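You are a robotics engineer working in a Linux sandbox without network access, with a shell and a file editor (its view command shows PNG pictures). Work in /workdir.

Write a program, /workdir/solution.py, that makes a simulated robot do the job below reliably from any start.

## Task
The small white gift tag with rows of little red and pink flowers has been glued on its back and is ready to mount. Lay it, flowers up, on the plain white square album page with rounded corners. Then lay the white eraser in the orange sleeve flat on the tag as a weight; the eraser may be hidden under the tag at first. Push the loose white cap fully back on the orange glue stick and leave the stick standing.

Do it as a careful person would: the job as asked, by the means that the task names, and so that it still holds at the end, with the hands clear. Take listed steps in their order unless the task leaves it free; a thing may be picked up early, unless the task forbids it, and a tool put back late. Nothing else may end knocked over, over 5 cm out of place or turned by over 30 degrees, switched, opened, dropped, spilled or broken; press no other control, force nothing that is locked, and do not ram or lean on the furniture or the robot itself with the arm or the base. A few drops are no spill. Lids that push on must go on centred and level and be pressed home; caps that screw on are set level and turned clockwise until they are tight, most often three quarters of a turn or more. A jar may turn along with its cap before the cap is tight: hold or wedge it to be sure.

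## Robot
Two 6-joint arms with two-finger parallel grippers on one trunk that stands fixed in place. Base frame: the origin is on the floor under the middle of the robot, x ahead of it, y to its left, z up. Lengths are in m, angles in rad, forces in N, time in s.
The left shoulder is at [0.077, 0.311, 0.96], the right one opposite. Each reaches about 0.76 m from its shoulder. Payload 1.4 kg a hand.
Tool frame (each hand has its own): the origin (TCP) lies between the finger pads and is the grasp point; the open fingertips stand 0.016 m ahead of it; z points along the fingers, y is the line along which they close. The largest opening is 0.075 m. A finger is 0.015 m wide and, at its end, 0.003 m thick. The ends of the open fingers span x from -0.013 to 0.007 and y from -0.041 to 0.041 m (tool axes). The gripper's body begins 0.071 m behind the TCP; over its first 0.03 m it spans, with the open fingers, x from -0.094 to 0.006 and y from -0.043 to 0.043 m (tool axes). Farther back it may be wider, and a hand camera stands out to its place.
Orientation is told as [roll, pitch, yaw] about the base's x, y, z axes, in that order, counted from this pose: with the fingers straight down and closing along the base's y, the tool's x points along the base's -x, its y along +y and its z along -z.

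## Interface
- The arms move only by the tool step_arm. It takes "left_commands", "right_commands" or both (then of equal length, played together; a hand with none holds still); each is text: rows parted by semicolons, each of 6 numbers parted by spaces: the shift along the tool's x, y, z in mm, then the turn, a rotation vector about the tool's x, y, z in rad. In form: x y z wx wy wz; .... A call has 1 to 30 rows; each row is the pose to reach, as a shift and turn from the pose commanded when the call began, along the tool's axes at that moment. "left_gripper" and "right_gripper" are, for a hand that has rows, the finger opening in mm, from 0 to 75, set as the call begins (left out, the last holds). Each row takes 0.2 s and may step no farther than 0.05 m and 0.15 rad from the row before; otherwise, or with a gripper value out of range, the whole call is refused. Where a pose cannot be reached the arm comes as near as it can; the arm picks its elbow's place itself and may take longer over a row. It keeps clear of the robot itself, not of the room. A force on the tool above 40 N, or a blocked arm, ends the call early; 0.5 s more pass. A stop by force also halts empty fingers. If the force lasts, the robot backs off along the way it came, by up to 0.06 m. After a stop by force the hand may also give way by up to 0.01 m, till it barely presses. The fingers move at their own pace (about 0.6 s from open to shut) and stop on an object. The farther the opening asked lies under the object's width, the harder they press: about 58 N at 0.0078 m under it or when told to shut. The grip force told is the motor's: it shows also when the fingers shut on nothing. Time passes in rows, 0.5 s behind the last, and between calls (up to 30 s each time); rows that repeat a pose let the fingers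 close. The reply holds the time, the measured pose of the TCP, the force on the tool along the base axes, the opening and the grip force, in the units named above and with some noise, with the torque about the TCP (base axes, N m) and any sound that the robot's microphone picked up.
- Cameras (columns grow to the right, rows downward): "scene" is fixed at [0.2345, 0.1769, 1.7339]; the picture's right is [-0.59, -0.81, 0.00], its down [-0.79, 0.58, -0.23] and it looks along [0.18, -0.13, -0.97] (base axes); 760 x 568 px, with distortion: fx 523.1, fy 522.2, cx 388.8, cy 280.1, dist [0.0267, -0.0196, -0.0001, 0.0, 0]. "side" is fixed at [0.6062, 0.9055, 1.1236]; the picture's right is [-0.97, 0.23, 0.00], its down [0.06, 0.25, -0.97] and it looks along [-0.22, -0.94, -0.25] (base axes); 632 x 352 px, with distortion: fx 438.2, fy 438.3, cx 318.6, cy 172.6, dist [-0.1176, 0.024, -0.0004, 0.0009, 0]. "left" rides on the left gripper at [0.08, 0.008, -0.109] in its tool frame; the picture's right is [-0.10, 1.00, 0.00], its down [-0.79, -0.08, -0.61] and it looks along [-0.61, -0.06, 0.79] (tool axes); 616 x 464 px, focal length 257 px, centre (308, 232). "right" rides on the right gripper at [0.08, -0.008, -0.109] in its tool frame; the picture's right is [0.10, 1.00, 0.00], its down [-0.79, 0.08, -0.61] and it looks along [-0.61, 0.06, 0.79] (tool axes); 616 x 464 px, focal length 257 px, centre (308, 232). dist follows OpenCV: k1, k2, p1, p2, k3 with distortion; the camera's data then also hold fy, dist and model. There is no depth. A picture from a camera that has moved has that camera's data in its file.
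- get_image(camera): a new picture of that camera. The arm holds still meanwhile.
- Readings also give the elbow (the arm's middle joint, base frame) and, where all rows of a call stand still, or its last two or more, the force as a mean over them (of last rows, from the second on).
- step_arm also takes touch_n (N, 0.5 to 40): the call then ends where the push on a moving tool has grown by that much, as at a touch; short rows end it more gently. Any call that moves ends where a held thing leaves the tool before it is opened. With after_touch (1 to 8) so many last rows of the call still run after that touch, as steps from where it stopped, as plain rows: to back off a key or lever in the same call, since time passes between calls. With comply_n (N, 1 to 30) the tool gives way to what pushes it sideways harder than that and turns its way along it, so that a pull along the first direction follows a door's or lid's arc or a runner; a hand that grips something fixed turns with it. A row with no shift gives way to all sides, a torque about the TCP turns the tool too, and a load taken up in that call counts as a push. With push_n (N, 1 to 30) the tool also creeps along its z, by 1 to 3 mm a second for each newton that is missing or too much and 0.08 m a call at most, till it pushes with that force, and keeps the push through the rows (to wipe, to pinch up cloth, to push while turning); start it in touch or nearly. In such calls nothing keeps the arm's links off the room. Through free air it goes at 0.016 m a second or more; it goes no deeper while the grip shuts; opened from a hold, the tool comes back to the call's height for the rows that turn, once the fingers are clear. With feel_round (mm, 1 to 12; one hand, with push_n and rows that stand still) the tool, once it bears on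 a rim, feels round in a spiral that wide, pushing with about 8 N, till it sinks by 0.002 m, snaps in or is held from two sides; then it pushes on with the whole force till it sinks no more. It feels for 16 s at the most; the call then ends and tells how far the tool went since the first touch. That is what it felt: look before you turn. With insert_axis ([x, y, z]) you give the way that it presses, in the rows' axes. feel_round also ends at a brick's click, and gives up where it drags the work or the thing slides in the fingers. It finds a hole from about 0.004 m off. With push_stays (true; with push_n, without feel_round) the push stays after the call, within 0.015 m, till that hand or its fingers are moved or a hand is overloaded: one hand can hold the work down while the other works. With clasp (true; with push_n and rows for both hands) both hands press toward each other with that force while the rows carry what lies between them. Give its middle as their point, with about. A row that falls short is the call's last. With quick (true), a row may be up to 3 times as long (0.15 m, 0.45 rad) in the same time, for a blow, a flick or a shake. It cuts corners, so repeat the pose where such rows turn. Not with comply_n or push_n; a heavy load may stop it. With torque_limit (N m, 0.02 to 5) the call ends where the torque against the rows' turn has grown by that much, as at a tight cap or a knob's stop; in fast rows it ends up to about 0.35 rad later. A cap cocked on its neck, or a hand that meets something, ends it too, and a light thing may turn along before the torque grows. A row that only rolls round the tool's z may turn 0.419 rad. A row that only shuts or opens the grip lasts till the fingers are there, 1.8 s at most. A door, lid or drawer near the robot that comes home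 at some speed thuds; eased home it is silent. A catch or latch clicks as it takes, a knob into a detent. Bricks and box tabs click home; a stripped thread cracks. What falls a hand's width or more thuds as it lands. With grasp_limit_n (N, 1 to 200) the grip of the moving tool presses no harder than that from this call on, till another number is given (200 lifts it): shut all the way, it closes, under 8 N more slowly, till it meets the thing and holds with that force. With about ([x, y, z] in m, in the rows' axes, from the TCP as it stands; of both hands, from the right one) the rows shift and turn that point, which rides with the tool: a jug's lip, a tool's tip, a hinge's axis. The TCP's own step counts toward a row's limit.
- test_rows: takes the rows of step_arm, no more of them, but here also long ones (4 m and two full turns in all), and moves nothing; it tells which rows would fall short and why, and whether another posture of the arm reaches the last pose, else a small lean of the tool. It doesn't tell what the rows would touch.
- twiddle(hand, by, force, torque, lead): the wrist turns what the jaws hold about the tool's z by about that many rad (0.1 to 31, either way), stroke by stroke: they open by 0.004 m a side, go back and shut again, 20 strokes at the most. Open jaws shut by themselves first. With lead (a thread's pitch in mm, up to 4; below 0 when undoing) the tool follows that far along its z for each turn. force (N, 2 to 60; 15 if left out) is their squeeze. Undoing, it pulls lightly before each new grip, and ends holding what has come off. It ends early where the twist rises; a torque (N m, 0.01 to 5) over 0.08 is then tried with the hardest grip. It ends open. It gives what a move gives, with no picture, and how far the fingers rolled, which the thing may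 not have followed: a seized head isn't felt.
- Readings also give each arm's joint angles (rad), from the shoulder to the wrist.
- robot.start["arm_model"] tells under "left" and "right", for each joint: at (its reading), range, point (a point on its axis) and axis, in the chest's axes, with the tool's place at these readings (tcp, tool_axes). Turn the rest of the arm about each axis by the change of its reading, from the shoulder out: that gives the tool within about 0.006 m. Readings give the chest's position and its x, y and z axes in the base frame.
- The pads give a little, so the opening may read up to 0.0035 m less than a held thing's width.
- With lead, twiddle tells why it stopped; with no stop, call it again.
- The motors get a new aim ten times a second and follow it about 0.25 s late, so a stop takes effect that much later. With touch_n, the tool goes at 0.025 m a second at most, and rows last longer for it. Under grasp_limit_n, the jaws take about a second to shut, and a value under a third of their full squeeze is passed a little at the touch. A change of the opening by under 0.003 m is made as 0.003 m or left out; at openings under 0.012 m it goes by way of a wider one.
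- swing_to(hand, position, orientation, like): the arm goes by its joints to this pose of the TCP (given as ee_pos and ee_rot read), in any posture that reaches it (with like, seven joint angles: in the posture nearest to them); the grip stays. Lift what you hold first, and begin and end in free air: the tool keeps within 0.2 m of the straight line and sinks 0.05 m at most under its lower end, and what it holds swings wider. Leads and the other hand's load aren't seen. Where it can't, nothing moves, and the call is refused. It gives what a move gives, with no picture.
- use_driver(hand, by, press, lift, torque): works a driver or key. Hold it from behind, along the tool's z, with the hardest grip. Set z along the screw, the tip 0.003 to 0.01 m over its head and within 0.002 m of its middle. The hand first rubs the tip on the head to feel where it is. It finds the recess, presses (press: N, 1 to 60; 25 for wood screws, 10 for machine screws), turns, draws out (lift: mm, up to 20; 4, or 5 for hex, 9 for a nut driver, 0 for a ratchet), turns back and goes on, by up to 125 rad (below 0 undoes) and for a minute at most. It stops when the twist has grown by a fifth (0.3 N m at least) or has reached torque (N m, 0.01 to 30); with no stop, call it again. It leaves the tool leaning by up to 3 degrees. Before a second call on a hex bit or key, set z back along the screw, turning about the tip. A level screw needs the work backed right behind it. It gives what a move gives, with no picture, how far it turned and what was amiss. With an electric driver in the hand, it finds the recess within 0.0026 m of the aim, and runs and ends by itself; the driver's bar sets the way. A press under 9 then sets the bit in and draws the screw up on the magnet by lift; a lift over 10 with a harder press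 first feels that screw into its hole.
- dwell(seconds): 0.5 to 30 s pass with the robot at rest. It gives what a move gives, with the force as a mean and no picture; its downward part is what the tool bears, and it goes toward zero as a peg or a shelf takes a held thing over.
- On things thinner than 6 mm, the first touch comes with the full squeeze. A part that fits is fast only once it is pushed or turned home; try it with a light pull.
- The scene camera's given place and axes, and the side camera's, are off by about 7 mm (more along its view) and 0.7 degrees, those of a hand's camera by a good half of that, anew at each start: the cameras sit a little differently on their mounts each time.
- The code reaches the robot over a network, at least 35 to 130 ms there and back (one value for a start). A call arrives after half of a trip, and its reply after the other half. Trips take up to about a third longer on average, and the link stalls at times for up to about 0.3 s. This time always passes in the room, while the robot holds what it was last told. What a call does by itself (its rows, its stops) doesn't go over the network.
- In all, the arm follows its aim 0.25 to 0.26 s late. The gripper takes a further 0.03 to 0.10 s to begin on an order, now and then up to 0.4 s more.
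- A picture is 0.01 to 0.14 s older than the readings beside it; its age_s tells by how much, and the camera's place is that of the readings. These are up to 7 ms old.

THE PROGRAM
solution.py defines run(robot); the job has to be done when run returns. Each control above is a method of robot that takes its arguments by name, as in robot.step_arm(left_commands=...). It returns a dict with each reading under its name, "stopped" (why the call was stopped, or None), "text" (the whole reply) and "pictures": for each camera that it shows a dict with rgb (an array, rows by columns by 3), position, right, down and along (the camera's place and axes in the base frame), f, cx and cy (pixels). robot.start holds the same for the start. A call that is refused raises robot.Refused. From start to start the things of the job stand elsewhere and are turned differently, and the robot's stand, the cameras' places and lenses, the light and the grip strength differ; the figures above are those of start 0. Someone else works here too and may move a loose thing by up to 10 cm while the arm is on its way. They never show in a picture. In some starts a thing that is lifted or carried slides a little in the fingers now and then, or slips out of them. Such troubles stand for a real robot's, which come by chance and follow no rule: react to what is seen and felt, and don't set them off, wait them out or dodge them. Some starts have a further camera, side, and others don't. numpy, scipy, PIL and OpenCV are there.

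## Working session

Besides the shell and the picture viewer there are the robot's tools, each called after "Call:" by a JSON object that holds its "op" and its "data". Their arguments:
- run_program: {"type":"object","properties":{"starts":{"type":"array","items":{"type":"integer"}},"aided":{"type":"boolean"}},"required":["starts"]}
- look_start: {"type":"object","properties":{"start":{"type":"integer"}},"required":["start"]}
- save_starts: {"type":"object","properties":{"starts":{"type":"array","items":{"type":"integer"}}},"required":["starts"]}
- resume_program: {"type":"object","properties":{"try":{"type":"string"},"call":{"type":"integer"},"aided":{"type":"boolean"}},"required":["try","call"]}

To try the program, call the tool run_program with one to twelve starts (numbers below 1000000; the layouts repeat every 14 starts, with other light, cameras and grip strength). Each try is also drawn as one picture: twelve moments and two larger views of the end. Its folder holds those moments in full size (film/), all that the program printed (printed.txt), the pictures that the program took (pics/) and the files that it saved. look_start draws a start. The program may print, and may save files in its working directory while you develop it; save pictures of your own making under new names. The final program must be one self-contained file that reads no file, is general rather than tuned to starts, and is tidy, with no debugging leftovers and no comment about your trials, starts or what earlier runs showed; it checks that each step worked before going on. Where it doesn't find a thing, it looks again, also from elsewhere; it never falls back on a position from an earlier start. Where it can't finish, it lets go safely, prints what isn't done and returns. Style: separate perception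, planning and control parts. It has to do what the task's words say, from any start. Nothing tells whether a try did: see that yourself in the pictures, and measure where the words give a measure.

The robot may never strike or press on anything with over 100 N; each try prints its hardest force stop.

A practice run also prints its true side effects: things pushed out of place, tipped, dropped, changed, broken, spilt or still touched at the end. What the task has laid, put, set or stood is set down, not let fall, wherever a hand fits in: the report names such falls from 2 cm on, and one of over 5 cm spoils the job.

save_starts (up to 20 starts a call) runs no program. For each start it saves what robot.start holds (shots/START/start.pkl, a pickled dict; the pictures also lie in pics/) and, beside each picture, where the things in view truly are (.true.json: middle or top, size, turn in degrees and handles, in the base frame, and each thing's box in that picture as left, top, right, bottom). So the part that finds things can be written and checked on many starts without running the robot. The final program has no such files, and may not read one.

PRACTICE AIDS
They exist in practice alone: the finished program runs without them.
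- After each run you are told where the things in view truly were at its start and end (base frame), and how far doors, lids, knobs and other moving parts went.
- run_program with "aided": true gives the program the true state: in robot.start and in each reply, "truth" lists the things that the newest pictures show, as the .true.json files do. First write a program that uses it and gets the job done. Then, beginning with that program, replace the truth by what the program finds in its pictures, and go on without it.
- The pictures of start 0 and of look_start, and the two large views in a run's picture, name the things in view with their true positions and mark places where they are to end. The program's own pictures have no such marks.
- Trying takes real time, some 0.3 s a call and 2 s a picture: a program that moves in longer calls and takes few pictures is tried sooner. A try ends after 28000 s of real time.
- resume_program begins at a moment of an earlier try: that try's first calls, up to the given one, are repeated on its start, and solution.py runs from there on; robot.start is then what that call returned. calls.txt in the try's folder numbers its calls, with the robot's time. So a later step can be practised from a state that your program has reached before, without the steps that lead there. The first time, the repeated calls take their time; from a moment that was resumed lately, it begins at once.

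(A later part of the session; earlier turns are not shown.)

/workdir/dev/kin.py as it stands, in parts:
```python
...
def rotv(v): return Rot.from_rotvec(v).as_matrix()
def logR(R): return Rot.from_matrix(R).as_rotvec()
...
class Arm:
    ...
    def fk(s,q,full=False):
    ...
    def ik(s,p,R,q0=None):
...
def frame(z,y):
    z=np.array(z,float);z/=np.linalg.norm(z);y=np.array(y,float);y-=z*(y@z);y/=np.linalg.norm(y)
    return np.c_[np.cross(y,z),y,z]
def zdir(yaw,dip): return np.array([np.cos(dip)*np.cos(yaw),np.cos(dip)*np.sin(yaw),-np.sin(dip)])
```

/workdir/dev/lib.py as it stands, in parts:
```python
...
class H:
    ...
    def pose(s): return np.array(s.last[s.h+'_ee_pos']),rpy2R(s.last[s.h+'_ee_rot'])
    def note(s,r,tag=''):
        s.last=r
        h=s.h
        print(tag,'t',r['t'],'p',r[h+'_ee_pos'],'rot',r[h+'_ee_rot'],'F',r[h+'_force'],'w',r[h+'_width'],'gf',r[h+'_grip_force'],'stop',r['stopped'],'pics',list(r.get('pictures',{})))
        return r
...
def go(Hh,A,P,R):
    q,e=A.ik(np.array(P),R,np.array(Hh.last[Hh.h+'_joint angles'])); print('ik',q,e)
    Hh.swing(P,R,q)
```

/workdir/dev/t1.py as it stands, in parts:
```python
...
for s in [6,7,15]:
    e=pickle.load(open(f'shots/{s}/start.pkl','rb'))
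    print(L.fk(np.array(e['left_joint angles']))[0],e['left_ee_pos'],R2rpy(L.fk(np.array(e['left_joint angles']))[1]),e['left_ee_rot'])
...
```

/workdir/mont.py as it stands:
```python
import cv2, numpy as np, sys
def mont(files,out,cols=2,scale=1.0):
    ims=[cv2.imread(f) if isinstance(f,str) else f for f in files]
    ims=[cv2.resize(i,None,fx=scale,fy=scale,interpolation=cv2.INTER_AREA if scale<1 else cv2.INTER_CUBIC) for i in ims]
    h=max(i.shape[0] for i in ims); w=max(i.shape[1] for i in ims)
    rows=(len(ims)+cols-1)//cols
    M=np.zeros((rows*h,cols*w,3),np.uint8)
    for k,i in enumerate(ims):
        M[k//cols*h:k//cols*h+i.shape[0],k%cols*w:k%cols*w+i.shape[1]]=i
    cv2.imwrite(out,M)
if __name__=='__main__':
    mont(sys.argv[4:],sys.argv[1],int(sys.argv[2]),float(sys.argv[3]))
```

Call:
{"op": "run_program", "data": {"starts": [1,2,3,4], "aided": true}}

```text
start 1: the program ran to its end; ended at 12 s after 14 calls; force stops 0; side effects: none; picture: runs/005_start1/film.png
truly, at the start (base frame, m): floral tag middle [0.499, 0.26, 0.772], turned -90.0 degrees; album page middle [0.464, -0.014, 0.76], turned -2.0 degrees; eraser middle [0.5, 0.26, 0.766], turned -90.0 degrees; glue stick middle [0.477, -0.237, 0.803], turned -41.0 degrees; glue stick cap middle [0.44, -0.15, 0.777], turned -90.0 degrees; glue core middle [0.477, -0.237, 0.823], slid to -0.0 (shut 0.0, open 0.012); glue stick knob middle [0.477, -0.237, 0.764], turned to -0.0 degrees (shut 0.0, open 720.0)
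truly, at the end (base frame, m): floral tag middle [0.499, 0.26, 0.772], turned -90.0 degrees; album page middle [0.464, -0.014, 0.76], turned -2.0 degrees; eraser middle [0.5, 0.26, 0.766], turned -90.0 degrees; glue stick middle [0.477, -0.237, 0.803], turned -41.0 degrees; glue core middle [0.477, -0.237, 0.823], slid to -0.0 (shut 0.0, open 0.012); glue stick knob middle [0.477, -0.237, 0.764], turned to -0.0 degrees (shut 0.0, open 720.0); glue stick cap middle [0.44, -0.15, 0.777], turned -90.0 degrees; plain gift tag middle [0.683, 0.465, 0.76], turned 121.0 degrees; rubber stamp middle [0.7, -0.46, 0.792], turned -80.0 degrees; tag end middle [0.706, 0.479, 0.76], turned to 0.0 degrees (shut 0.0, open 80.0); tin lid middle [0.801, 0.342, 0.774], turned to -0.0 degrees (shut 0.0, open 115.0); eyelet tin middle [0.801, 0.342, 0.767], turned -127.0 degrees; clip jaw middle [0.769, 0.152, 0.768], turned to 2.0 degrees (shut 0.0, open 32.0); sewing clip middle [0.767, 0.152, 0.765], turned 4.0 degrees; offcut card middle [0.779, -0.171, 0.76], turned 19.0 degrees; pear card middle [0.775, -0.118, 0.776], turned 23.0 degrees
truly, parts that move: glue core slides from 0 (shut) to 12 (open) mm: -0 at the start, -0 to -0 on the way, -0 at the end; glue stick knob turns from 0 (shut) to 720 (open) degrees: -0 at the start, -0 to -0 on the way, -0 at the end; tag end turns from 0 (shut) to 80 (open) degrees: 0 at the start, 0 to 0 on the way, 0 at the end; tin lid turns from 0 (shut) to 115 (open) degrees: -0 at the start, -0 to -0 on the way, -0 at the end; clip jaw turns from 0 (shut) to 32 (open) degrees: 2 at the start, 2 to 2 on the way, 2 at the end; tag end turns from 0 (shut) to 80 (open) degrees: 0 at the start, 0 to 0 on the way, 0 at the end; tag end turns from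 0 (shut) to 80 (open) degrees: -0 at the start, -0 to -0 on the way, -0 at the end; tag end turns from 0 (shut) to 80 (open) degrees: 0 at the start, 0 to 0 on the way, 0 at the end
ik [ 0.0001  0.0992  0.      2.1981 -0.4647  1.5712  0.0001] 1.530835593804423e-07
swing t 1.4 p [0.5511, 0.3017, 1.0024] rot [0.032, -1.311, -0.025] F [-0.2, -0.2, 0.4] w 0.0749 gf 0.1 stop None pics []
rel t 2.6 p [0.551, 0.3016, 1.0024] rot [0.031, -1.311, -0.026] F [1.2, -0.4, -0.1] w 0.0749 gf 0.0 stop None pics []
rel t 4.3 p [0.5508, 0.3007, 1.0026] rot [0.024, -1.311, -0.022] F [0.3, 0.4, 0.4] w 0.035 gf 0.0 stop None pics []
rel t 6.0 p [0.5508, 0.3005, 1.0025] rot [0.014, -1.311, -0.012] F [0.4, 0.4, 1.0] w 0.0059 gf 0.1 stop None pics []
ik [-0.0001  0.1003  0.      2.1971 -0.4649  1.5705  0.    ] 1.8885103386167933e-07
swing t 7.6 p [0.5515, -0.2994, 0.9982] rot [0.025, -1.302, -0.022] F [2.7, -0.2, 2.5] w 0.0749 gf 0.0 stop None pics []
rel t 8.8 p [0.5515, -0.2994, 0.9983] rot [0.021, -1.302, -0.021] F [3.1, 0.2, 0.4] w 0.0749 gf 0.0 stop None pics []
rel t 10.3 p [0.5513, -0.2991, 0.998] rot [0.021, -1.302, -0.019] F [2.9, -0.4, 0.2] w 0.035 gf 0.1 stop None pics []
rel t 11.8 p [0.5507, -0.2992, 0.9967] rot [0.021, -1.298, -0.019] F [3.4, -1.0, 0.0] w 0.0059 gf 0.0 stop None pics []

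start 2: the program ran to its end; ended at 11 s after 14 calls; force stops 0; side effects: none; picture: runs/005_start2/film.png
truly, at the start (base frame, m): floral tag middle [0.499, 0.26, 0.772], turned -90.0 degrees; album page middle [0.594, 0.105, 0.76], turned 44.0 degrees; eraser middle [0.5, 0.26, 0.766], turned -90.0 degrees; glue stick middle [0.596, -0.162, 0.803], turned -56.0 degrees; glue stick cap middle [0.44, -0.15, 0.777], turned -90.0 degrees; glue core middle [0.596, -0.162, 0.823], slid to -0.0 (shut 0.0, open 0.012); glue stick knob middle [0.596, -0.162, 0.764], turned to -0.0 degrees (shut 0.0, open 720.0)
truly, at the end (base frame, m): floral tag middle [0.499, 0.26, 0.772], turned -90.0 degrees; album page middle [0.594, 0.105, 0.76], turned 44.0 degrees; eraser middle [0.5, 0.26, 0.766], turned -90.0 degrees; glue stick middle [0.596, -0.162, 0.803], turned -56.0 degrees; glue core middle [0.596, -0.162, 0.823], slid to -0.0 (shut 0.0, open 0.012); glue stick knob middle [0.596, -0.162, 0.764], turned to -0.0 degrees (shut 0.0, open 720.0); glue stick cap middle [0.44, -0.15, 0.777], turned -90.0 degrees; rubber stamp middle [0.7, -0.46, 0.792], turned -80.0 degrees; plain gift tag middle [0.683, 0.465, 0.76], turned 121.0 degrees; tag end middle [0.706, 0.479, 0.76], turned to 0.0 degrees (shut 0.0, open 80.0); offcut card middle [0.779, -0.171, 0.76], turned 19.0 degrees; tin lid middle [0.801, 0.342, 0.774], turned to -0.0 degrees (shut 0.0, open 115.0); eyelet tin middle [0.801, 0.342, 0.767], turned -127.0 degrees; ruler middle [0.816, -0.221, 0.762], turned -33.0 degrees; pear card middle [0.775, -0.118, 0.776], turned 23.0 degrees; clip jaw middle [0.769, 0.152, 0.768], turned to 2.0 degrees (shut 0.0, open 32.0)
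truly, parts that move: glue core slides from 0 (shut) to 12 (open) mm: -0 at the start, -0 to -0 on the way, -0 at the end; glue stick knob turns from 0 (shut) to 720 (open) degrees: -0 at the start, -0 to -0 on the way, -0 at the end; tag end turns from 0 (shut) to 80 (open) degrees: 0 at the start, 0 to 0 on the way, 0 at the end; tin lid turns from 0 (shut) to 115 (open) degrees: -0 at the start, -0 to -0 on the way, -0 at the end; clip jaw turns from 0 (shut) to 32 (open) degrees: 2 at the start, 2 to 2 on the way, 2 at the end; tag end turns from 0 (shut) to 80 (open) degrees: 0 at the start, 0 to 0 on the way, 0 at the end; tag end turns from 0 (shut) to 80 (open) degrees: -0 at the start, -0 to -0 on the way, -0 at the end; tag end turns from 0 (shut) to 80 (open) degrees: 0 at the start, 0 to 0 on the way, 0 at the end
ik [-0.0006  0.1     0.      2.1975 -0.4648  1.5705 -0.0001] 1.4734968366036086e-07
swing t 1.4 p [0.5509, 0.3009, 1.0045] rot [0.033, -1.318, -0.029] F [0.5, 0.3, 0.7] w 0.0751 gf 0.2 stop None pics []
rel t 2.6 p [0.5509, 0.3007, 1.0043] rot [0.033, -1.316, -0.031] F [1.5, -0.2, 1.7] w 0.0751 gf 0.1 stop None pics []
rel t 4.2 p [0.5509, 0.3007, 1.0042] rot [0.007, -1.318, -0.003] F [0.0, -0.1, 1.6] w 0.0349 gf 0.0 stop None pics []
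rel t 5.6 p [0.5508, 0.3009, 1.0041] rot [0.008, -1.318, -0.003] F [-0.6, 0.3, 0.0] w 0.0059 gf 0.0 stop None pics []
ik [ 0.0006  0.1009  0.      2.1967 -0.4649  1.5712  0.0001] 2.3726827068641684e-07
swing t 7.0 p [0.552, -0.2986, 0.9981] rot [0.01, -1.3, -0.01] F [4.9, 0.2, -0.7] w 0.0751 gf 0.1 stop None pics []
rel t 8.2 p [0.552, -0.299, 0.9978] rot [0.012, -1.3, -0.012] F [3.7, 0.8, -0.7] w 0.0751 gf 0.0 stop None pics []
rel t 9.6 p [0.5514, -0.2986, 0.9969] rot [0.01, -1.302, -0.01] F [3.2, 0.0, 0.0] w 0.0349 gf 0.0 stop None pics []
rel t 11.0 p [0.5511, -0.299, 0.9964] rot [0.009, -1.302, -0.009] F [3.9, 0.5, -0.5] w 0.0059 gf 0.1 stop None pics []

start 3: the program ran to its end; ended at 11 s after 14 calls; force stops 0; side effects: none; picture: runs/005_start3/film.png
truly, at the start (base frame, m): floral tag middle [0.499, 0.26, 0.772], turned -90.0 degrees; album page middle [0.531, 0.076, 0.76], turned 136.0 degrees; eraser middle [0.5, 0.26, 0.766], turned -90.0 degrees; glue stick middle [0.544, -0.124, 0.803], turned -104.0 degrees; glue stick cap middle [0.44, -0.15, 0.777], turned -90.0 degrees; glue core middle [0.544, -0.124, 0.823], slid to -0.0 (shut 0.0, open 0.012); glue stick knob middle [0.544, -0.124, 0.764], turned to -0.0 degrees (shut 0.0, open 720.0)
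truly, at the end (base frame, m): floral tag middle [0.499, 0.26, 0.772], turned -90.0 degrees; album page middle [0.531, 0.076, 0.76], turned 136.0 degrees; eraser middle [0.5, 0.26, 0.766], turned -90.0 degrees; glue stick middle [0.544, -0.124, 0.803], turned -104.0 degrees; glue core middle [0.544, -0.124, 0.823], slid to -0.0 (shut 0.0, open 0.012); glue stick cap middle [0.44, -0.15, 0.777], turned -90.0 degrees; glue stick knob middle [0.544, -0.124, 0.764], turned to -0.0 degrees (shut 0.0, open 720.0); rubber stamp middle [0.7, -0.46, 0.792], turned -80.0 degrees; plain gift tag middle [0.683, 0.465, 0.76], turned 121.0 degrees; tag end middle [0.706, 0.479, 0.76], turned to 0.0 degrees (shut 0.0, open 80.0); tin lid middle [0.801, 0.342, 0.774], turned to -0.0 degrees (shut 0.0, open 115.0); eyelet tin middle [0.801, 0.342, 0.767], turned -127.0 degrees; clip jaw middle [0.769, 0.152, 0.768], turned to 2.0 degrees (shut 0.0, open 32.0); offcut card middle [0.779, -0.171, 0.76], turned 19.0 degrees; ruler middle [0.816, -0.221, 0.762], turned -33.0 degrees; pear card middle [0.775, -0.118, 0.776], turned 23.0 degrees
truly, parts that move: glue core slides from 0 (shut) to 12 (open) mm: -0 at the start, -0 to -0 on the way, -0 at the end; glue stick knob turns from 0 (shut) to 720 (open) degrees: -0 at the start, -0 to -0 on the way, -0 at the end; tag end turns from 0 (shut) to 80 (open) degrees: 0 at the start, 0 to 0 on the way, 0 at the end; tin lid turns from 0 (shut) to 115 (open) degrees: -0 at the start, -0 to -0 on the way, -0 at the end; clip jaw turns from 0 (shut) to 32 (open) degrees: 2 at the start, 2 to 2 on the way, 2 at the end; tag end turns from 0 (shut) to 80 (open) degrees: 0 at the start, 0 to 0 on the way, 0 at the end; booklet cover turns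 from 0 (shut) to 178 (open) degrees: -0 at the start, -0 to -0 on the way, -0 at the end; tag end turns from 0 (shut) to 80 (open) degrees: 0 at the start, 0 to 0 on the way, 0 at the end
ik [-0.0006  0.1     0.      2.1984 -0.4658  1.5704 -0.0002] 1.3927192727211455e-07
swing t 1.4 p [0.5511, 0.3007, 1.0054] rot [0.01, -1.318, -0.011] F [2.0, 0.2, 0.6] w 0.075 gf 0.1 stop None pics []
rel t 2.6 p [0.551, 0.3005, 1.0052] rot [0.01, -1.316, -0.012] F [1.0, 0.7, 1.0] w 0.075 gf 0.0 stop None pics []
rel t 4.2 p [0.551, 0.3005, 1.0051] rot [0.012, -1.316, -0.014] F [1.6, 0.2, 2.6] w 0.035 gf 0.1 stop None pics []
rel t 5.7 p [0.551, 0.3005, 1.0049] rot [0.012, -1.316, -0.014] F [0.6, 1.0, 1.4] w 0.006 gf 0.1 stop None pics []
ik [ 0.0006  0.1001  0.      2.1983 -0.4657  1.5711  0.    ] 1.8054606132551253e-07
swing t 7.2 p [0.5525, -0.2991, 0.998] rot [0.009, -1.3, -0.005] F [3.4, 0.7, 0.7] w 0.075 gf 0.2 stop None pics []
rel t 8.3 p [0.5515, -0.2991, 0.9966] rot [0.011, -1.299, -0.007] F [4.9, 1.2, -0.4] w 0.075 gf 0.0 stop None pics []
rel t 9.8 p [0.5515, -0.2994, 0.9978] rot [0.01, -1.302, -0.009] F [4.5, -0.1, -0.2] w 0.035 gf 0.0 stop None pics []
rel t 11.3 p [0.5516, -0.2994, 0.998] rot [0.011, -1.304, -0.009] F [2.7, -0.6, 0.0] w 0.006 gf 0.1 stop None pics []

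start 4: the program ran to its end; ended at 12 s after 14 calls; force stops 0; side effects: none; picture: runs/005_start4/film.png
truly, at the start (base frame, m): floral tag middle [0.499, 0.21, 0.772], turned -90.0 degrees; album page middle [0.586, -0.077, 0.76], turned -80.0 degrees; eraser middle [0.5, 0.21, 0.766], turned -90.0 degrees; glue stick middle [0.453, -0.326, 0.803], turned -100.0 degrees; glue core middle [0.453, -0.326, 0.823], slid to -0.0 (shut 0.0, open 0.012); glue stick cap middle [0.44, -0.2, 0.777], turned -90.0 degrees; glue stick knob middle [0.453, -0.326, 0.764], turned to -0.0 degrees (shut 0.0, open 720.0); plain gift tag middle [0.683, 0.415, 0.76], turned 121.0 degrees
truly, at the end (base frame, m): floral tag middle [0.499, 0.21, 0.772], turned -90.0 degrees; album page middle [0.586, -0.077, 0.76], turned -80.0 degrees; eraser middle [0.5, 0.21, 0.766], turned -90.0 degrees; glue stick middle [0.453, -0.326, 0.803], turned -100.0 degrees; glue core middle [0.453, -0.326, 0.823], slid to -0.0 (shut 0.0, open 0.012); glue stick knob middle [0.453, -0.326, 0.764], turned to -0.0 degrees (shut 0.0, open 720.0); glue stick cap middle [0.44, -0.2, 0.777], turned -90.0 degrees; plain gift tag middle [0.683, 0.415, 0.76], turned 121.0 degrees; tag end middle [0.706, 0.429, 0.76], turned to 0.0 degrees (shut 0.0, open 80.0); rubber stamp middle [0.7, -0.51, 0.792], turned -80.0 degrees; pear card middle [0.775, -0.168, 0.776], turned 23.0 degrees; tin lid middle [0.801, 0.292, 0.774], turned to -0.0 degrees (shut 0.0, open 115.0); ruler middle [0.816, -0.271, 0.762], turned -33.0 degrees; eyelet tin middle [0.801, 0.292, 0.767], turned -127.0 degrees; tag end middle [0.726, 0.491, 0.76], turned to 0.0 degrees (shut 0.0, open 80.0);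 plain gift tag middle [0.71, 0.512, 0.76], turned 38.0 degrees
truly, parts that move: glue core slides from 0 (shut) to 12 (open) mm: -0 at the start, -0 to -0 on the way, -0 at the end; glue stick knob turns from 0 (shut) to 720 (open) degrees: -0 at the start, -0 to -0 on the way, -0 at the end; tag end turns from 0 (shut) to 80 (open) degrees: 0 at the start, 0 to 0 on the way, 0 at the end; tin lid turns from 0 (shut) to 115 (open) degrees: -0 at the start, -0 to -0 on the way, -0 at the end; tag end turns from 0 (shut) to 80 (open) degrees: 0 at the start, 0 to 0 on the way, 0 at the end; clip jaw turns from 0 (shut) to 32 (open) degrees: 2 at the start, 2 to 2 on the way, 2 at the end
ik [-0.0002  0.0997  0.      2.1985 -0.4657  1.5707 -0.0001] 1.310534109944328e-07
swing t 1.4 p [0.5514, 0.3008, 0.9959] rot [0.025, -1.295, -0.025] F [1.5, 1.5, 0.7] w 0.075 gf 0.0 stop None pics []
rel t 2.7 p [0.5513, 0.301, 0.9958] rot [0.025, -1.295, -0.025] F [3.8, 0.8, -0.1] w 0.075 gf 0.1 stop None pics []
rel t 4.2 p [0.551, 0.3011, 0.9966] rot [0.01, -1.299, -0.009] F [3.2, 0.6, -0.1] w 0.035 gf 0.1 stop None pics []
rel t 5.7 p [0.551, 0.3011, 0.9966] rot [0.01, -1.299, -0.009] F [2.0, -0.3, 0.3] w 0.0061 gf 0.0 stop None pics []
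ik [ 0.0002  0.0997  0.      2.198  -0.4651  1.5707  0.0001] 1.415522117812341e-07
swing t 7.3 p [0.5509, -0.2978, 0.9968] rot [0.009, -1.298, -0.001] F [6.1, 1.2, 0.1] w 0.075 gf 0.0 stop None pics []
rel t 8.5 p [0.5508, -0.298, 0.9963] rot [0.008, -1.297, -0.003] F [3.2, 0.8, -0.1] w 0.075 gf 0.1 stop None pics []
rel t 10.2 p [0.5508, -0.298, 0.9963] rot [0.008, -1.297, -0.003] F [2.8, 1.1, -0.4] w 0.035 gf 0.1 stop None pics []
rel t 11.8 p [0.551, -0.2985, 0.9965] rot [0.007, -1.299, -0.007] F [3.3, 0.7, -0.4] w 0.0061 gf 0.1 stop None pics []
```

Call:
{"op": "save_starts", "data": {"starts": [20,21,22,23,24,25,26,27,28,29,30,31,32,33,34,35,36,37,38,39]}}

```text
shots/20: start.pkl, pics/000_scene.true.json, pics/000_right.true.json, pics/000_left.true.json, pics/000_side.true.json
shots/21: start.pkl, pics/000_scene.true.json, pics/000_right.true.json, pics/000_left.true.json, pics/000_side.true.json
shots/22: start.pkl, pics/000_scene.true.json, pics/000_right.true.json, pics/000_left.true.json, pics/000_side.true.json
shots/23: start.pkl, pics/000_scene.true.json, pics/000_right.true.json, pics/000_left.true.json, pics/000_side.true.json
shots/24: start.pkl, pics/000_scene.true.json, pics/000_right.true.json, pics/000_left.true.json, pics/000_side.true.json
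shots/25: start.pkl, pics/000_scene.true.json, pics/000_right.true.json, pics/000_left.true.json, pics/000_side.true.json
shots/26: start.pkl, pics/000_scene.true.json, pics/000_right.true.json, pics/000_left.true.json, pics/000_side.true.json
shots/27: start.pkl, pics/000_scene.true.json, pics/000_right.true.json, pics/000_left.true.json, pics/000_side.true.json
shots/28: start.pkl, pics/000_scene.true.json, pics/000_right.true.json, pics/000_left.true.json, pics/000_side.true.json
shots/29: start.pkl, pics/000_scene.true.json, pics/000_right.true.json, pics/000_left.true.json, pics/000_side.true.json
shots/30: start.pkl, pics/000_scene.true.json, pics/000_right.true.json, pics/000_left.true.json, pics/000_side.true.json
shots/31: start.pkl, pics/000_scene.true.json, pics/000_right.true.json, pics/000_left.true.json, pics/000_side.true.json
shots/32: start.pkl, pics/000_scene.true.json, pics/000_right.true.json, pics/000_left.true.json, pics/000_side.true.json
shots/33: start.pkl, pics/000_scene.true.json, pics/000_right.true.json, pics/000_left.true.json, pics/000_side.true.json
shots/34: start.pkl, pics/000_scene.true.json, pics/000_right.true.json, pics/000_left.true.json, pics/000_side.true.json
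shots/35: start.pkl, pics/000_scene.true.json, pics/000_right.true.json, pics/000_left.true.json, pics/000_side.true.json
shots/36: start.pkl, pics/000_scene.true.json, pics/000_right.true.json, pics/000_left.true.json, pics/000_side.true.json
shots/37: start.pkl, pics/000_scene.true.json, pics/000_right.true.json, pics/000_left.true.json, pics/000_side.true.json
shots/38: start.pkl, pics/000_scene.true.json, pics/000_right.true.json, pics/000_left.true.json, pics/000_side.true.json
shots/39: start.pkl, pics/000_scene.true.json, pics/000_right.true.json, pics/000_left.true.json, pics/000_side.true.json
```

```bash
cd /workdir; sed -i "s/^        print(tag,'t'/        say(tag,'t'/; s/; print('ik',q,e)/; say('ik',q,e)/" dev/lib.py; sed -i "s/^LOG=\[\]/LOG=[]\ndef say(*a): print(*a,file=open('dev.txt','a'))/" dev/lib.py
python3 - <<'E'
import cv2,pickle,numpy as np
from mont import mont
L=pickle.load(open('runs/005_start2/log.pkl','rb'))
ims=[]
for n,c,r in L:
    im=r['pictures'][c]['rgb'][...,::-1][180:340,150:470]
    im=cv2.resize((255*(im/255.)**0.6).astype('uint8'),None,fx=3,fy=3,interpolation=cv2.INTER_CUBIC)
    ims.append(im)
mont([ims[i] for i in (0,3,1,4,2,5)],'v/a.png',2,1)
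E
```

```text
(no output)
```

View /workdir/v/a.png

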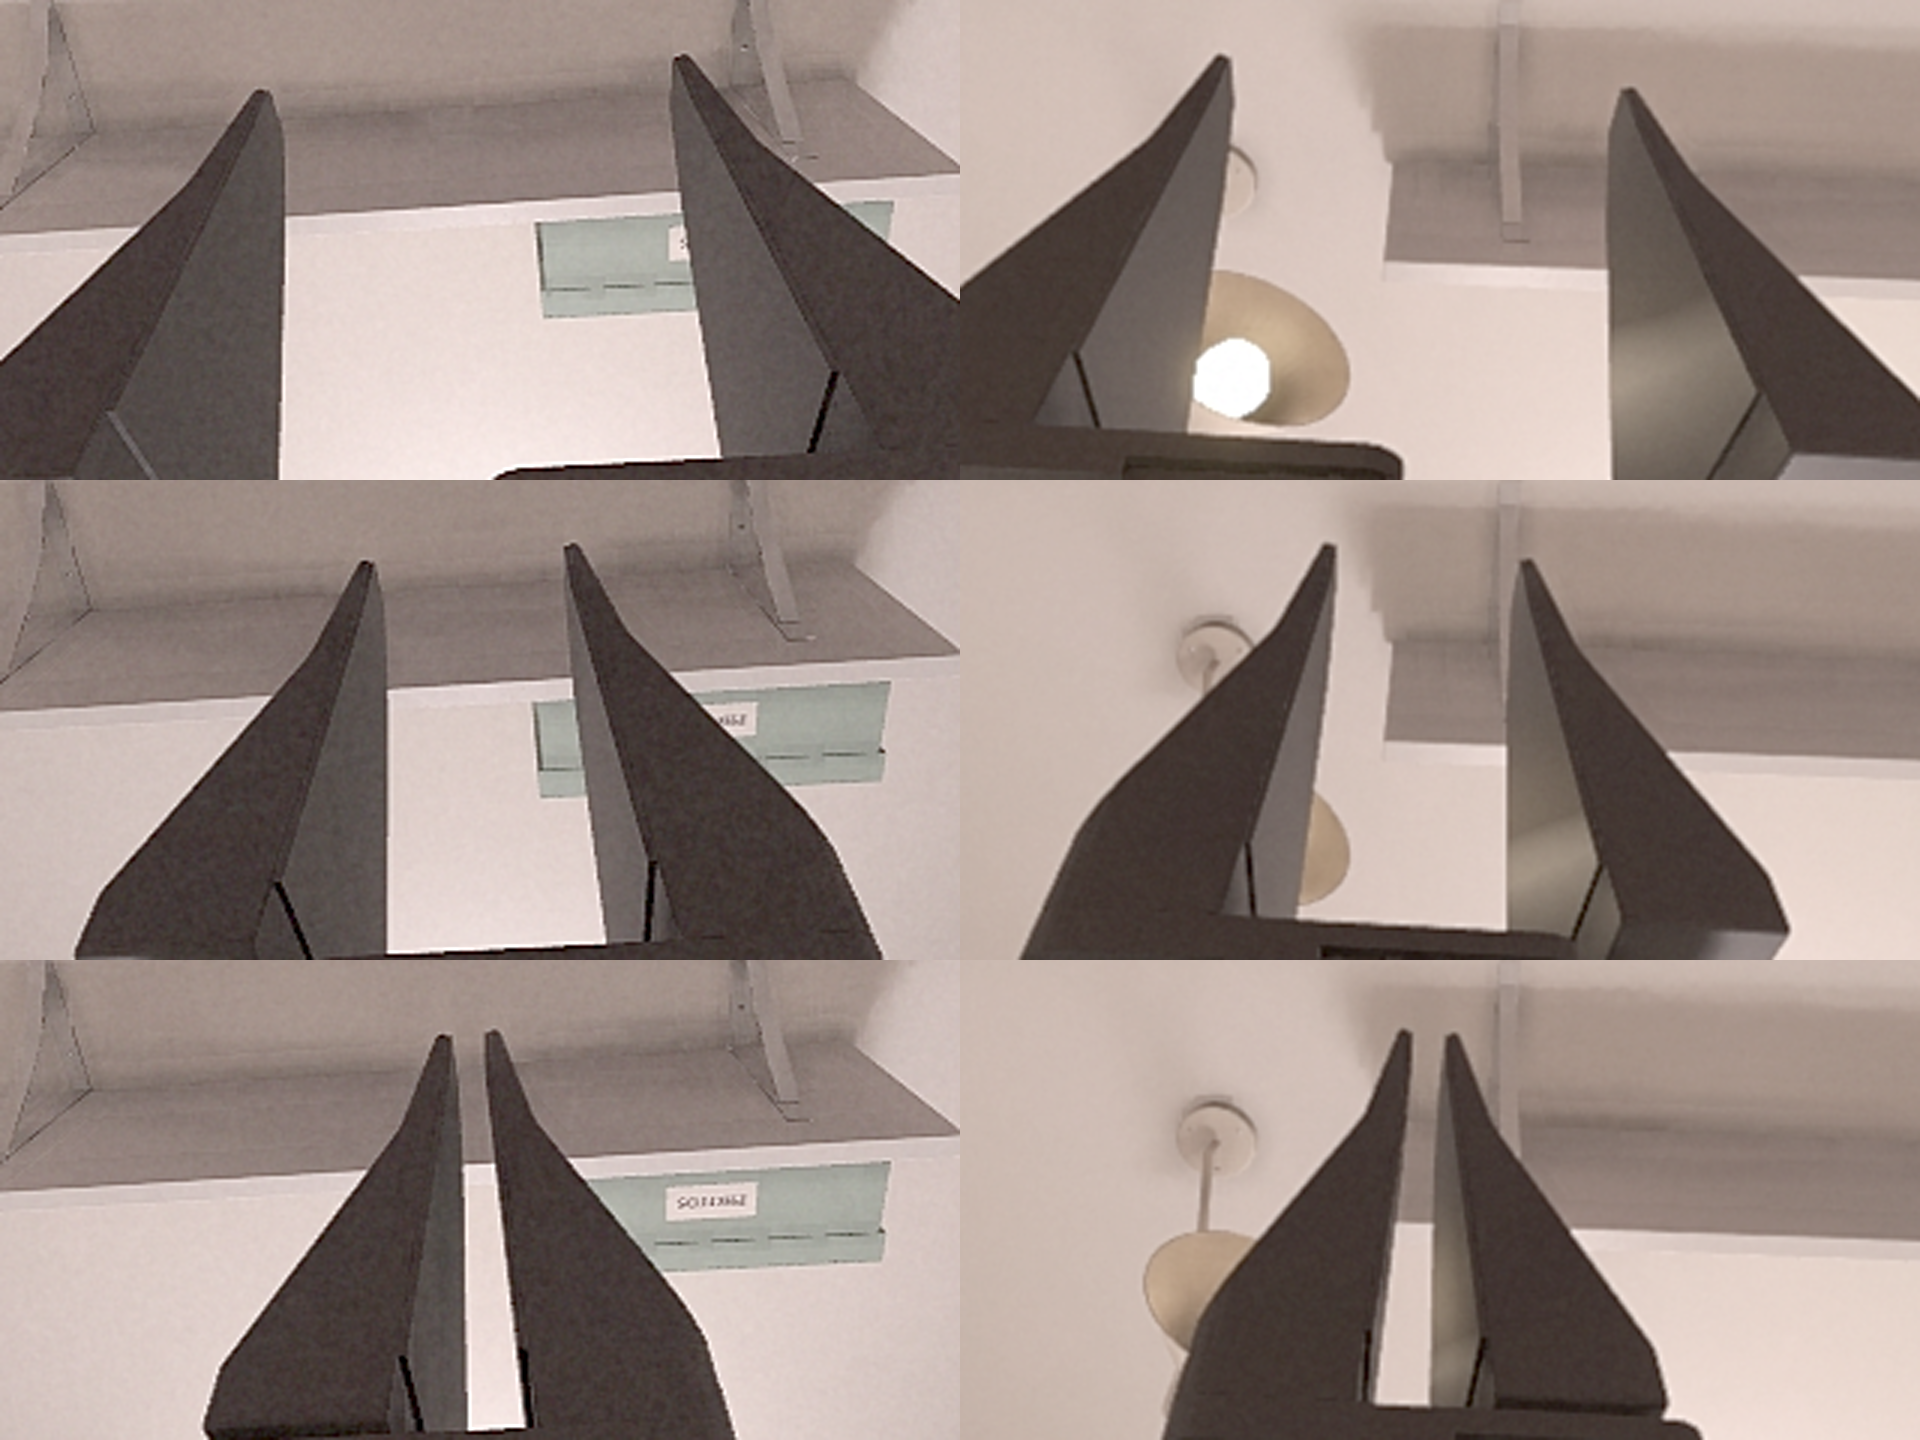

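```bash
cd /workdir; cat > dev/fingfit.py <<'E'
import sys,pickle,glob,os; sys.path.insert(0,'dev')
from kin import *
import cv2
from scipy import ndimage as ndi
np.set_printoptions(precision=2,suppress=True,linewidth=160)
def mount0(h):
    s=1 if h=='left' else -1
    al=np.array([-0.6092,-0.0597*s,0.7908]); rt=np.array([-0.0975*s,0.9952,0])
    return np.array([0.08,0.008*s,-0.1093]),frame(al,np.cross(al,rt))
def proj(P,h,m):
    p,R=mount0(h); R=rotv(m[3:])@R
    c=(P-(p+m[:3]))@R
    return c[:,:2]/c[:,2:]*256.8+[307.5,231.5]
def edges(img,pts,nr,reach):
    s=np.arange(-reach-2,reach+2.01,0.5); tg=nr[:,::-1]*[1,-1]
    prof=0
    for t in(-1,0,1):
        xy=(pts+t*tg)[:,None]+s[None,:,None]*nr[:,None]
        prof=prof+ndi.map_coordinates(img,[xy[...,1],xy[...,0]],order=1,mode='nearest')/3
    d=ndi.gaussian_filter1d(prof,1.5,axis=1,order=1)*2
    k=np.argmax(d[:,4:-4],1)+4; i=np.arange(len(k))
    a,b,c=d[i,k-1],d[i,k],d[i,k+1]
    off=s[k]+0.25*np.clip((a-c)/np.minimum(a-2*b+c,-1e-6),-1,1)
    return off,b
NS=[10,3,2,7,10]
def outline(V,w,h,m):
    pts=[];nr=[]
    for sg in(1,-1):
        P=V*[1,sg,1]+[0,sg*w/2,0]; q=proj(P,h,m)
        for k,n in enumerate(NS):
            t=((np.arange(n)+1)/(n+1))[:,None]
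            pts.append(q[k]*(1-t)+q[k+1]*t); d=q[k+1]-q[k]; d/=np.linalg.norm(d)
            nr.append(np.tile(np.array([d[1],-d[0]])*sg,(n,1)))
    return np.vstack(pts),np.vstack(nr)
if __name__=='__main__':
    A=np.array([(281,400),(283,128),(270,93),(257,91),(187,183),(30,333)])/3+[150,180]
    B=np.array([(713,400),(671,90),(675,58),(687,56),(758,143),(930,278)])/3+[150,180]
    V=[]
    for k in range(6):
        yo=[0,0,0,.003,.007,.022][k]
        f=lambda v:np.r_[(proj(np.array([[v[0],-0.0375-yo,v[1]],[v[0],0.0375+yo,v[1]]]),'left',np.zeros(6))-[A[k],B[k]]).ravel()]
        v=least_squares(f,[0,0]).x; V.append([v[0],yo,v[1]])
    V=np.array(V); print(V*1000)
    data=[]
    for s in range(40):
        d=pickle.load(open(f'shots/{s}/start.pkl','rb'))
        for h in('left','right'):
            ims=[(d['pictures'][h]['rgb'],d[h+'_width'])]
            f=f'runs/005_start{s}/log.pkl'
            if os.path.exists(f):
                ims+=[(r['pictures'][c]['rgb'],w) for (n,c,r),w in zip(pickle.load(open(f,'rb')),[.075,.035,.006]*2) if c==h]
            data.append([s,h,[(np.log(i.astype(float).mean(2)+20),i.astype(float).mean(2),w) for i,w in ims],np.zeros(6)])
    sig=np.r_[[.003]*3,[.005]*3]
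    for it,reach in enumerate([14,14,8,4,3,2,2,2,2]):
        obs=[]
        for D in data:
            o=[]
            for lg,g,w in D[2]:
                p,n=outline(V,w,D[1],D[3]); off,st=edges(lg if reach>2 else g,p,n,reach)
                ok=st>(0.03 if reach>2 else 3)
                if w<0.02: ok&=np.tile(np.arange(sum(NS))>=13,2)
                o.append((p+off[:,None]*n,n,ok,w))
            obs.append(o)
        def res(V,D,m,o): return np.concatenate([((outline(V,w,D[1],m)[0]-q)*n).sum(1)*ok for q,n,ok,w in o])
        sc=max(0.3,reach/6)
        for gn in range(3):
            N=18+6*len(data); Hs=np.zeros((N,N)); g=np.zeros(N); allr=[]
            for j,(D,o) in enumerate(zip(data,obs)):
                r=res(V,D,D[3],o); allr.append(r); wt=1/(1+(r/sc)**2)/sc**2
                J=np.array([(res(V+1e-5*e.reshape(6,3),D,D[3],o)-r)/1e-5 for e in np.eye(18)]+[(res(V,D,D[3]+1e-5*e,o)-r)/1e-5 for e in np.eye(6)]).T
                idx=np.r_[0:18,18+6*j:24+6*j]
                Hs[np.ix_(idx,idx)]+=J.T@(J*wt[:,None]); g[idx]+=J.T@(wt*r)
                Hs[idx[18:],idx[18:]]+=1/sig**2; g[idx[18:]]+=D[3]/sig**2
            damp=np.full((6,3),1/0.001**2); damp[:3,1]=1e14
            if it<2: damp[:]=1e14
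            Hs[np.arange(18),np.arange(18)]+=damp.ravel()
            dx=-np.linalg.solve(Hs,g); V+=dx[:18].reshape(6,3)
            for j,D in enumerate(data): D[3]=D[3]+dx[18+6*j:24+6*j]
        r=np.concatenate(allr); print(it,np.median(np.abs(r[r!=0])))
    print(V*1000); M=np.array([D[3] for D in data])
    for k in(0,1): print('mean',M[k::2].mean(0)*1000,'sd',M[k::2].std(0)*1000)
    print(M[:12]*1000); print([round(float(np.median(np.abs(r[r!=0]))),2) for r in allr])
    pickle.dump((V,{(D[0],D[1]):D[3] for D in data}),open('dev/fing.pkl','wb'))
E
time python3 dev/fingfit.py
```

```text
[[-35.65   0.   -29.53]
 [ -3.41   0.    13.18]
 [  4.98   0.    11.86]
 [  4.04   3.    14.1 ]
 [  6.19   7.   -15.65]
 [  2.53  22.   -41.32]]
0 0.47008326628038605
1 0.36007705553625047
2 0.1381594638238873
3 0.10794354733773329
4 0.09859876195222231
5 0.08217725412024192
6 0.078146351431831
7 0.07806842984297842
8 0.07796265435047707
[[-37.24   0.   -28.1 ]
 [ -7.53   0.    14.63]
 [  4.92   0.    14.84]
 [  5.54   2.59  15.19]
 [  5.65   7.39 -12.23]
 [  5.92  20.8  -44.78]]
mean [-0.14 -0.58 -0.04 -0.81 -0.31  1.35] sd [3.09 2.23 4.37 3.52 3.73 3.13]
mean [ 0.14  0.05  0.04  0.18  0.31 -1.12] sd [2.91 2.24 3.91 3.5  3.93 2.49]
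[[ 1.7   2.79 -1.92 -6.7   0.9   4.2 ]
 [-0.41 -0.71  0.43 -1.87 -0.68 -1.29]
 [ 0.16 -3.05 -0.02 -7.1  -2.99  1.29]
 [-1.16 -0.86 -5.62  3.43  1.58 -1.42]
 [ 0.01  0.69  2.03  2.95 -0.09 -0.56]
 [ 3.25  1.45 -2.02 -0.37 -4.61  1.98]
 [-0.42 -0.05 -0.81 -0.21 -3.96 -0.93]
 [ 0.85  4.5  -0.3   0.24 -0.    4.02]
 [-1.71 -2.43  2.82  1.54 -5.64 -1.28]
 [-2.61 -0.04 -1.74 -4.17 -5.32  0.44]
 [ 1.16 -1.63 -1.71 -2.35 -2.02  4.35]
 [-4.98 -5.39  5.13 -3.22  1.19 -1.35]]
[0.08, 0.07, 0.09, 0.14, 0.09, 0.1, 0.11, 0.12, 0.09, 0.09, 0.1, 0.11, 0.07, 0.07, 0.09, 0.08, 0.06, 0.06, 0.07, 0.06, 0.06, 0.06, 0.08, 0.05, 0.07, 0.07, 0.08, 0.07, 0.09, 0.05, 0.07, 0.06, 0.08, 0.07, 0.06, 0.05, 0.05, 0.06, 0.06, 0.09, 0.11, 0.06, 0.08, 0.08, 0.08, 0.05, 0.06, 0.07, 0.1, 0.06, 0.06, 0.09, 0.08, 0.06, 0.06, 0.08, 0.06, 0.08, 0.11, 0.09, 0.11, 0.06, 0.06, 0.04, 0.08, 0.1, 0.08, 0.07, 0.06, 0.04, 0.1, 0.07, 0.07, 0.08, 0.07, 0.07, 0.06, 0.07, 0.06, 0.05]
real	0m18.535s
user	0m18.003s
sys	0m0.613s
```

```bash
cd /workdir; cat > dev/e4.py <<'E'
def run(robot):
    Rh=H(robot,'right'); B=Arm(robot.start,'right')
    R=frame(zdir(0.25,np.radians(60)),[-np.sin(.25),np.cos(.25),0])
    P=np.array([0.56,-0.2,0.93])
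    go(Rh,B,P,R)
    cmd=P.copy()
    def rep(n):
        p,RR=Rh.pose(); print(n,'t',Rh.last['t'],'cmd',((cmd-P)*1000).round(1),'err',((p-cmd)*1000).round(1),(np.degrees(logR(RR@R.T))).round(2),Rh.last['right_force'])
    rep('swing')
    for i in range(3): Rh.note(robot.dwell(seconds=1)); rep('dwell')
    def st(d,n=1,hold=0):
        a=R.T@np.array(d,float)
        rows=[a*k/n for k in range(1,n+1)]+[a]*hold
        Rh.note(robot.step_arm(right_commands=';'.join('%f %f %f 0 0 0'%tuple(r) for r in rows))); cmd[:]+=np.array(d)/1000; rep('step')
    for d in [[0,0,-1]]*5+[[0,0,1]]*5+[[1,0,0]]*4+[[-1,0,0]]*4+[[0,1,0]]*4+[[0,-1,0]]*4: st(d)
    st([0,0,-20],4); Rh.note(robot.dwell(seconds=1)); rep('dwell'); st([0,0,-10],4); st([0,0,-10],10); st([0,0,30],4); Rh.note(robot.dwell(seconds=2)); rep('dwell')
E
cat dev/kin.py dev/lib.py dev/e4.py > solution.py
```

```text
(no output)
```

Call:
{"op": "run_program", "data": {"starts": [2]}}

```text
start 2: the program ran to its end; ended at 36 s after 36 calls; force stops 0; side effects: none; picture: runs/007_start2/film.png
truly, at the start (base frame, m): floral tag middle [0.499, 0.26, 0.772], turned -90.0 degrees; album page middle [0.594, 0.105, 0.76], turned 44.0 degrees; eraser middle [0.5, 0.26, 0.766], turned -90.0 degrees; glue stick middle [0.596, -0.162, 0.803], turned -56.0 degrees; glue stick cap middle [0.44, -0.15, 0.777], turned -90.0 degrees; glue core middle [0.596, -0.162, 0.823], slid to -0.0 (shut 0.0, open 0.012); glue stick knob middle [0.596, -0.162, 0.764], turned to -0.0 degrees (shut 0.0, open 720.0)
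truly, at the end (base frame, m): floral tag middle [0.499, 0.26, 0.772], turned -90.0 degrees; album page middle [0.594, 0.105, 0.76], turned 44.0 degrees; eraser middle [0.5, 0.26, 0.766], turned -90.0 degrees; glue stick middle [0.596, -0.162, 0.803], turned -56.0 degrees; glue core middle [0.596, -0.162, 0.823], slid to -0.0 (shut 0.0, open 0.012); glue stick knob middle [0.596, -0.162, 0.764], turned to -0.0 degrees (shut 0.0, open 720.0); glue stick cap middle [0.44, -0.15, 0.777], turned -90.0 degrees; offcut card middle [0.779, -0.171, 0.76], turned 19.0 degrees; pear card middle [0.775, -0.118, 0.776], turned 23.0 degrees; ruler middle [0.816, -0.221, 0.762], turned -33.0 degrees; bone folder middle [0.786, -0.061, 0.765], turned -174.0 degrees; rubber stamp middle [0.7, -0.46, 0.792], turned -80.0 degrees; punch pliers middle [0.863, -0.147, 0.775], turned 22.0 degrees; pliers handle middle [0.866, -0.191, 0.774], turned to -0.0 degrees (shut 0.0, open 8.0); luggage tag middle [0.869, -0.171, 0.763], turned -179.0 degrees; luggage tag middle [0.886, -0.134, 0.764], turned 159.0 degrees
truly, parts that move: glue core slides from 0 (shut) to 12 (open) mm: -0 at the start, -0 to -0 on the way, -0 at the end; glue stick knob turns from 0 (shut) to 720 (open) degrees: -0 at the start, -0 to -0 on the way, -0 at the end; pliers handle turns from 0 (shut) to 8 (open) degrees: -0 at the start, -0 to -0 on the way, -0 at the end
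 cmd [ 0.  0. -4.] err [ 0.5 -2.2  3.7] [-0.12 -0.35 -0.46] [-0.2, -0.1, 0.9]
step t 9.4 cmd [ 0.  0. -5.] err [ 0.9 -2.1  4.8] [-0.09 -0.46 -0.46] [1.0, 0.7, 1.0]
step t 10.2 cmd [ 0.  0. -4.] err [ 0.8 -2.2  3.9] [-0.09 -0.46 -0.46] [1.3, -0.1, 0.9]
step t 11.0 cmd [ 0.  0. -3.] err [ 0.8 -2.1  2.8] [-0.12 -0.35 -0.46] [0.8, -0.8, 0.0]
step t 11.8 cmd [ 0.  0. -2.] err [ 0.8 -2.1  2. ] [-0.09 -0.46 -0.46] [-3.5, -0.5, -1.2]
step t 12.5 cmd [ 0.  0. -1.] err [ 0.7 -2.1  0.9] [-0.12 -0.35 -0.46] [-2.4, -0.2, -1.9]
step t 13.3 cmd [0. 0. 0.] err [ 0.2 -2.1 -0.2] [-0.14 -0.24 -0.46] [-3.6, -1.3, -2.1]
step t 14.1 cmd [1. 0. 0.] err [-0.7 -2.1 -0.2] [-0.14 -0.24 -0.34] [-4.6, -1.3, -1.6]
step t 14.8 cmd [2. 0. 0.] err [-0.8 -1.6  2. ] [-0.09 -0.46 -0.34] [-4.9, -1.3, -1.7]
step t 15.6 cmd [3. 0. 0.] err [-1.8 -1.9  2.6] [-0.07 -0.52 -0.34] [-5.9, -1.6, -2.2]
step t 16.4 cmd [4. 0. 0.] err [-0.8 -1.8  3.2] [-0.07 -0.52 -0.34] [-7.6, -1.2, -1.7]
step t 17.1 cmd [3. 0. 0.] err [ 0.2 -1.9  3.4] [-0.09 -0.64 -0.37] [-4.0, -0.7, -0.8]
step t 17.9 cmd [2. 0. 0.] err [ 1.2 -1.5  3.5] [-0.09 -0.64 -0.37] [0.0, -0.1, 0.3]
step t 18.6 cmd [1. 0. 0.] err [ 2.1 -1.3  3.4] [-0.09 -0.64 -0.37] [-1.0, -0.9, -0.4]
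step t 19.4 cmd [0. 0. 0.] err [ 2.4 -1.1  2.8] [-0.14 -0.47 -0.26] [6.4, 2.0, 1.1]
step t 20.1 cmd [0. 1. 0.] err [ 1.9 -1.1  2.3] [-0.21 -0.37 -0.17] [1.6, 0.1, 0.6]
step t 20.9 cmd [0. 2. 0.] err [ 1.8 -1.1  2.2] [-0.21 -0.37 -0.12] [2.7, 0.9, 1.7]
step t 21.6 cmd [0. 3. 0.] err [ 1.  -1.3  1.2] [-0.14 -0.24  0.06] [3.7, -0.4, 1.2]
step t 22.4 cmd [0. 4. 0.] err [ 0.7 -0.6  1.3] [-0.14 -0.24  0.17] [1.0, -0.2, 0.3]
step t 23.1 cmd [0. 3. 0.] err [0.7 0.1 1.3] [-0.14 -0.24  0.17] [0.4, -0.5, 0.4]
step t 23.9 cmd [0. 2. 0.] err [1.  0.6 1.2] [-0.14 -0.24  0.06] [-1.1, 0.5, 0.4]
step t 24.6 cmd [0. 1. 0.] err [1.2 0.3 1.3] [-0.14 -0.24 -0.06] [-2.6, -0.5, -1.3]
step t 25.4 cmd [0. 0. 0.] err [1.1 1.5 1.4] [-0.14 -0.24 -0.06] [1.2, 0.6, 0.6]
step t 26.7 cmd [  0.   0. -20.] err [0.5 1.3 3.6] [-0.09 -0.46 -0.06] [3.5, 0.0, 2.6]
dwell t 28.3 cmd [  0.   0. -20.] err [0.4 1.2 3.5] [-0.09 -0.46 -0.06] [1.0, 0.9, 0.9]
step t 29.6 cmd [  0.   0. -30.] err [0.8 0.6 7.6] [-0.06 -0.75 -0.09] [0.7, 0.7, 1.5]
step t 32.2 cmd [  0.   0. -40.] err [0.6 0.6 7.6] [-0.09 -0.64 -0.09] [0.3, 0.0, 1.3]
step t 33.5 cmd [  0.   0. -10.] err [-2.  -0.2 -6.7] [-0.37  0.65 -0.11] [-4.1, -0.3, -2.7]
dwell t 36.1 cmd [  0.   0. -10.] err [-1.9 -0.1 -6.4] [-0.34  0.54 -0.11] [-2.1, 0.3, -2.3]
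```

```bash
cd /workdir; cat > dev/e5.py <<'E'
def run(robot):
    Rh=H(robot,'right'); B=Arm(robot.start,'right')
    R=frame(zdir(0.25,np.radians(60)),[-np.sin(.25),np.cos(.25),0])
    P=np.array([0.56,-0.2,0.93])
    go(Rh,B,P,R)
    q0,_=B.ik(P,R,np.array(Rh.last['right_joint angles']))
    cmd=[P,R]; D=[]
    def st(q,n=1,hold=0):
        p,RR=B.fk(q)
        a=np.r_[1000*cmd[1].T@(p-cmd[0]),logR(cmd[1].T@RR)]
        rows=[a*k/n for k in range(1,n+1)]+[a]*hold
        r=Rh.note(robot.step_arm(right_commands=';'.join('%.3f %.3f %.3f %.6f %.6f %.6f'%tuple(r) for r in rows))); cmd[:]=[p,RR]
        D.append((q.copy(),np.array(r['right_joint angles']),r['right_ee_pos'],r['right_ee_rot'],r['right_force']))
    sg=np.array([1,1,0,-1,1,1,1.])
    a=0
    for d in [0.003]*14+[-0.003]*22+[0.003]*16+[-0.03,0.03,-0.04,0.04,-0.05,0.05,0.01,0.01,-0.05,-0.01,-0.01]:
        a+=d; st(q0+a*sg)
    pickle.dump(D,open('fr.pkl','wb'))
E
cat dev/kin.py dev/lib.py dev/e5.py > solution.py
```

```text
(no output)
```

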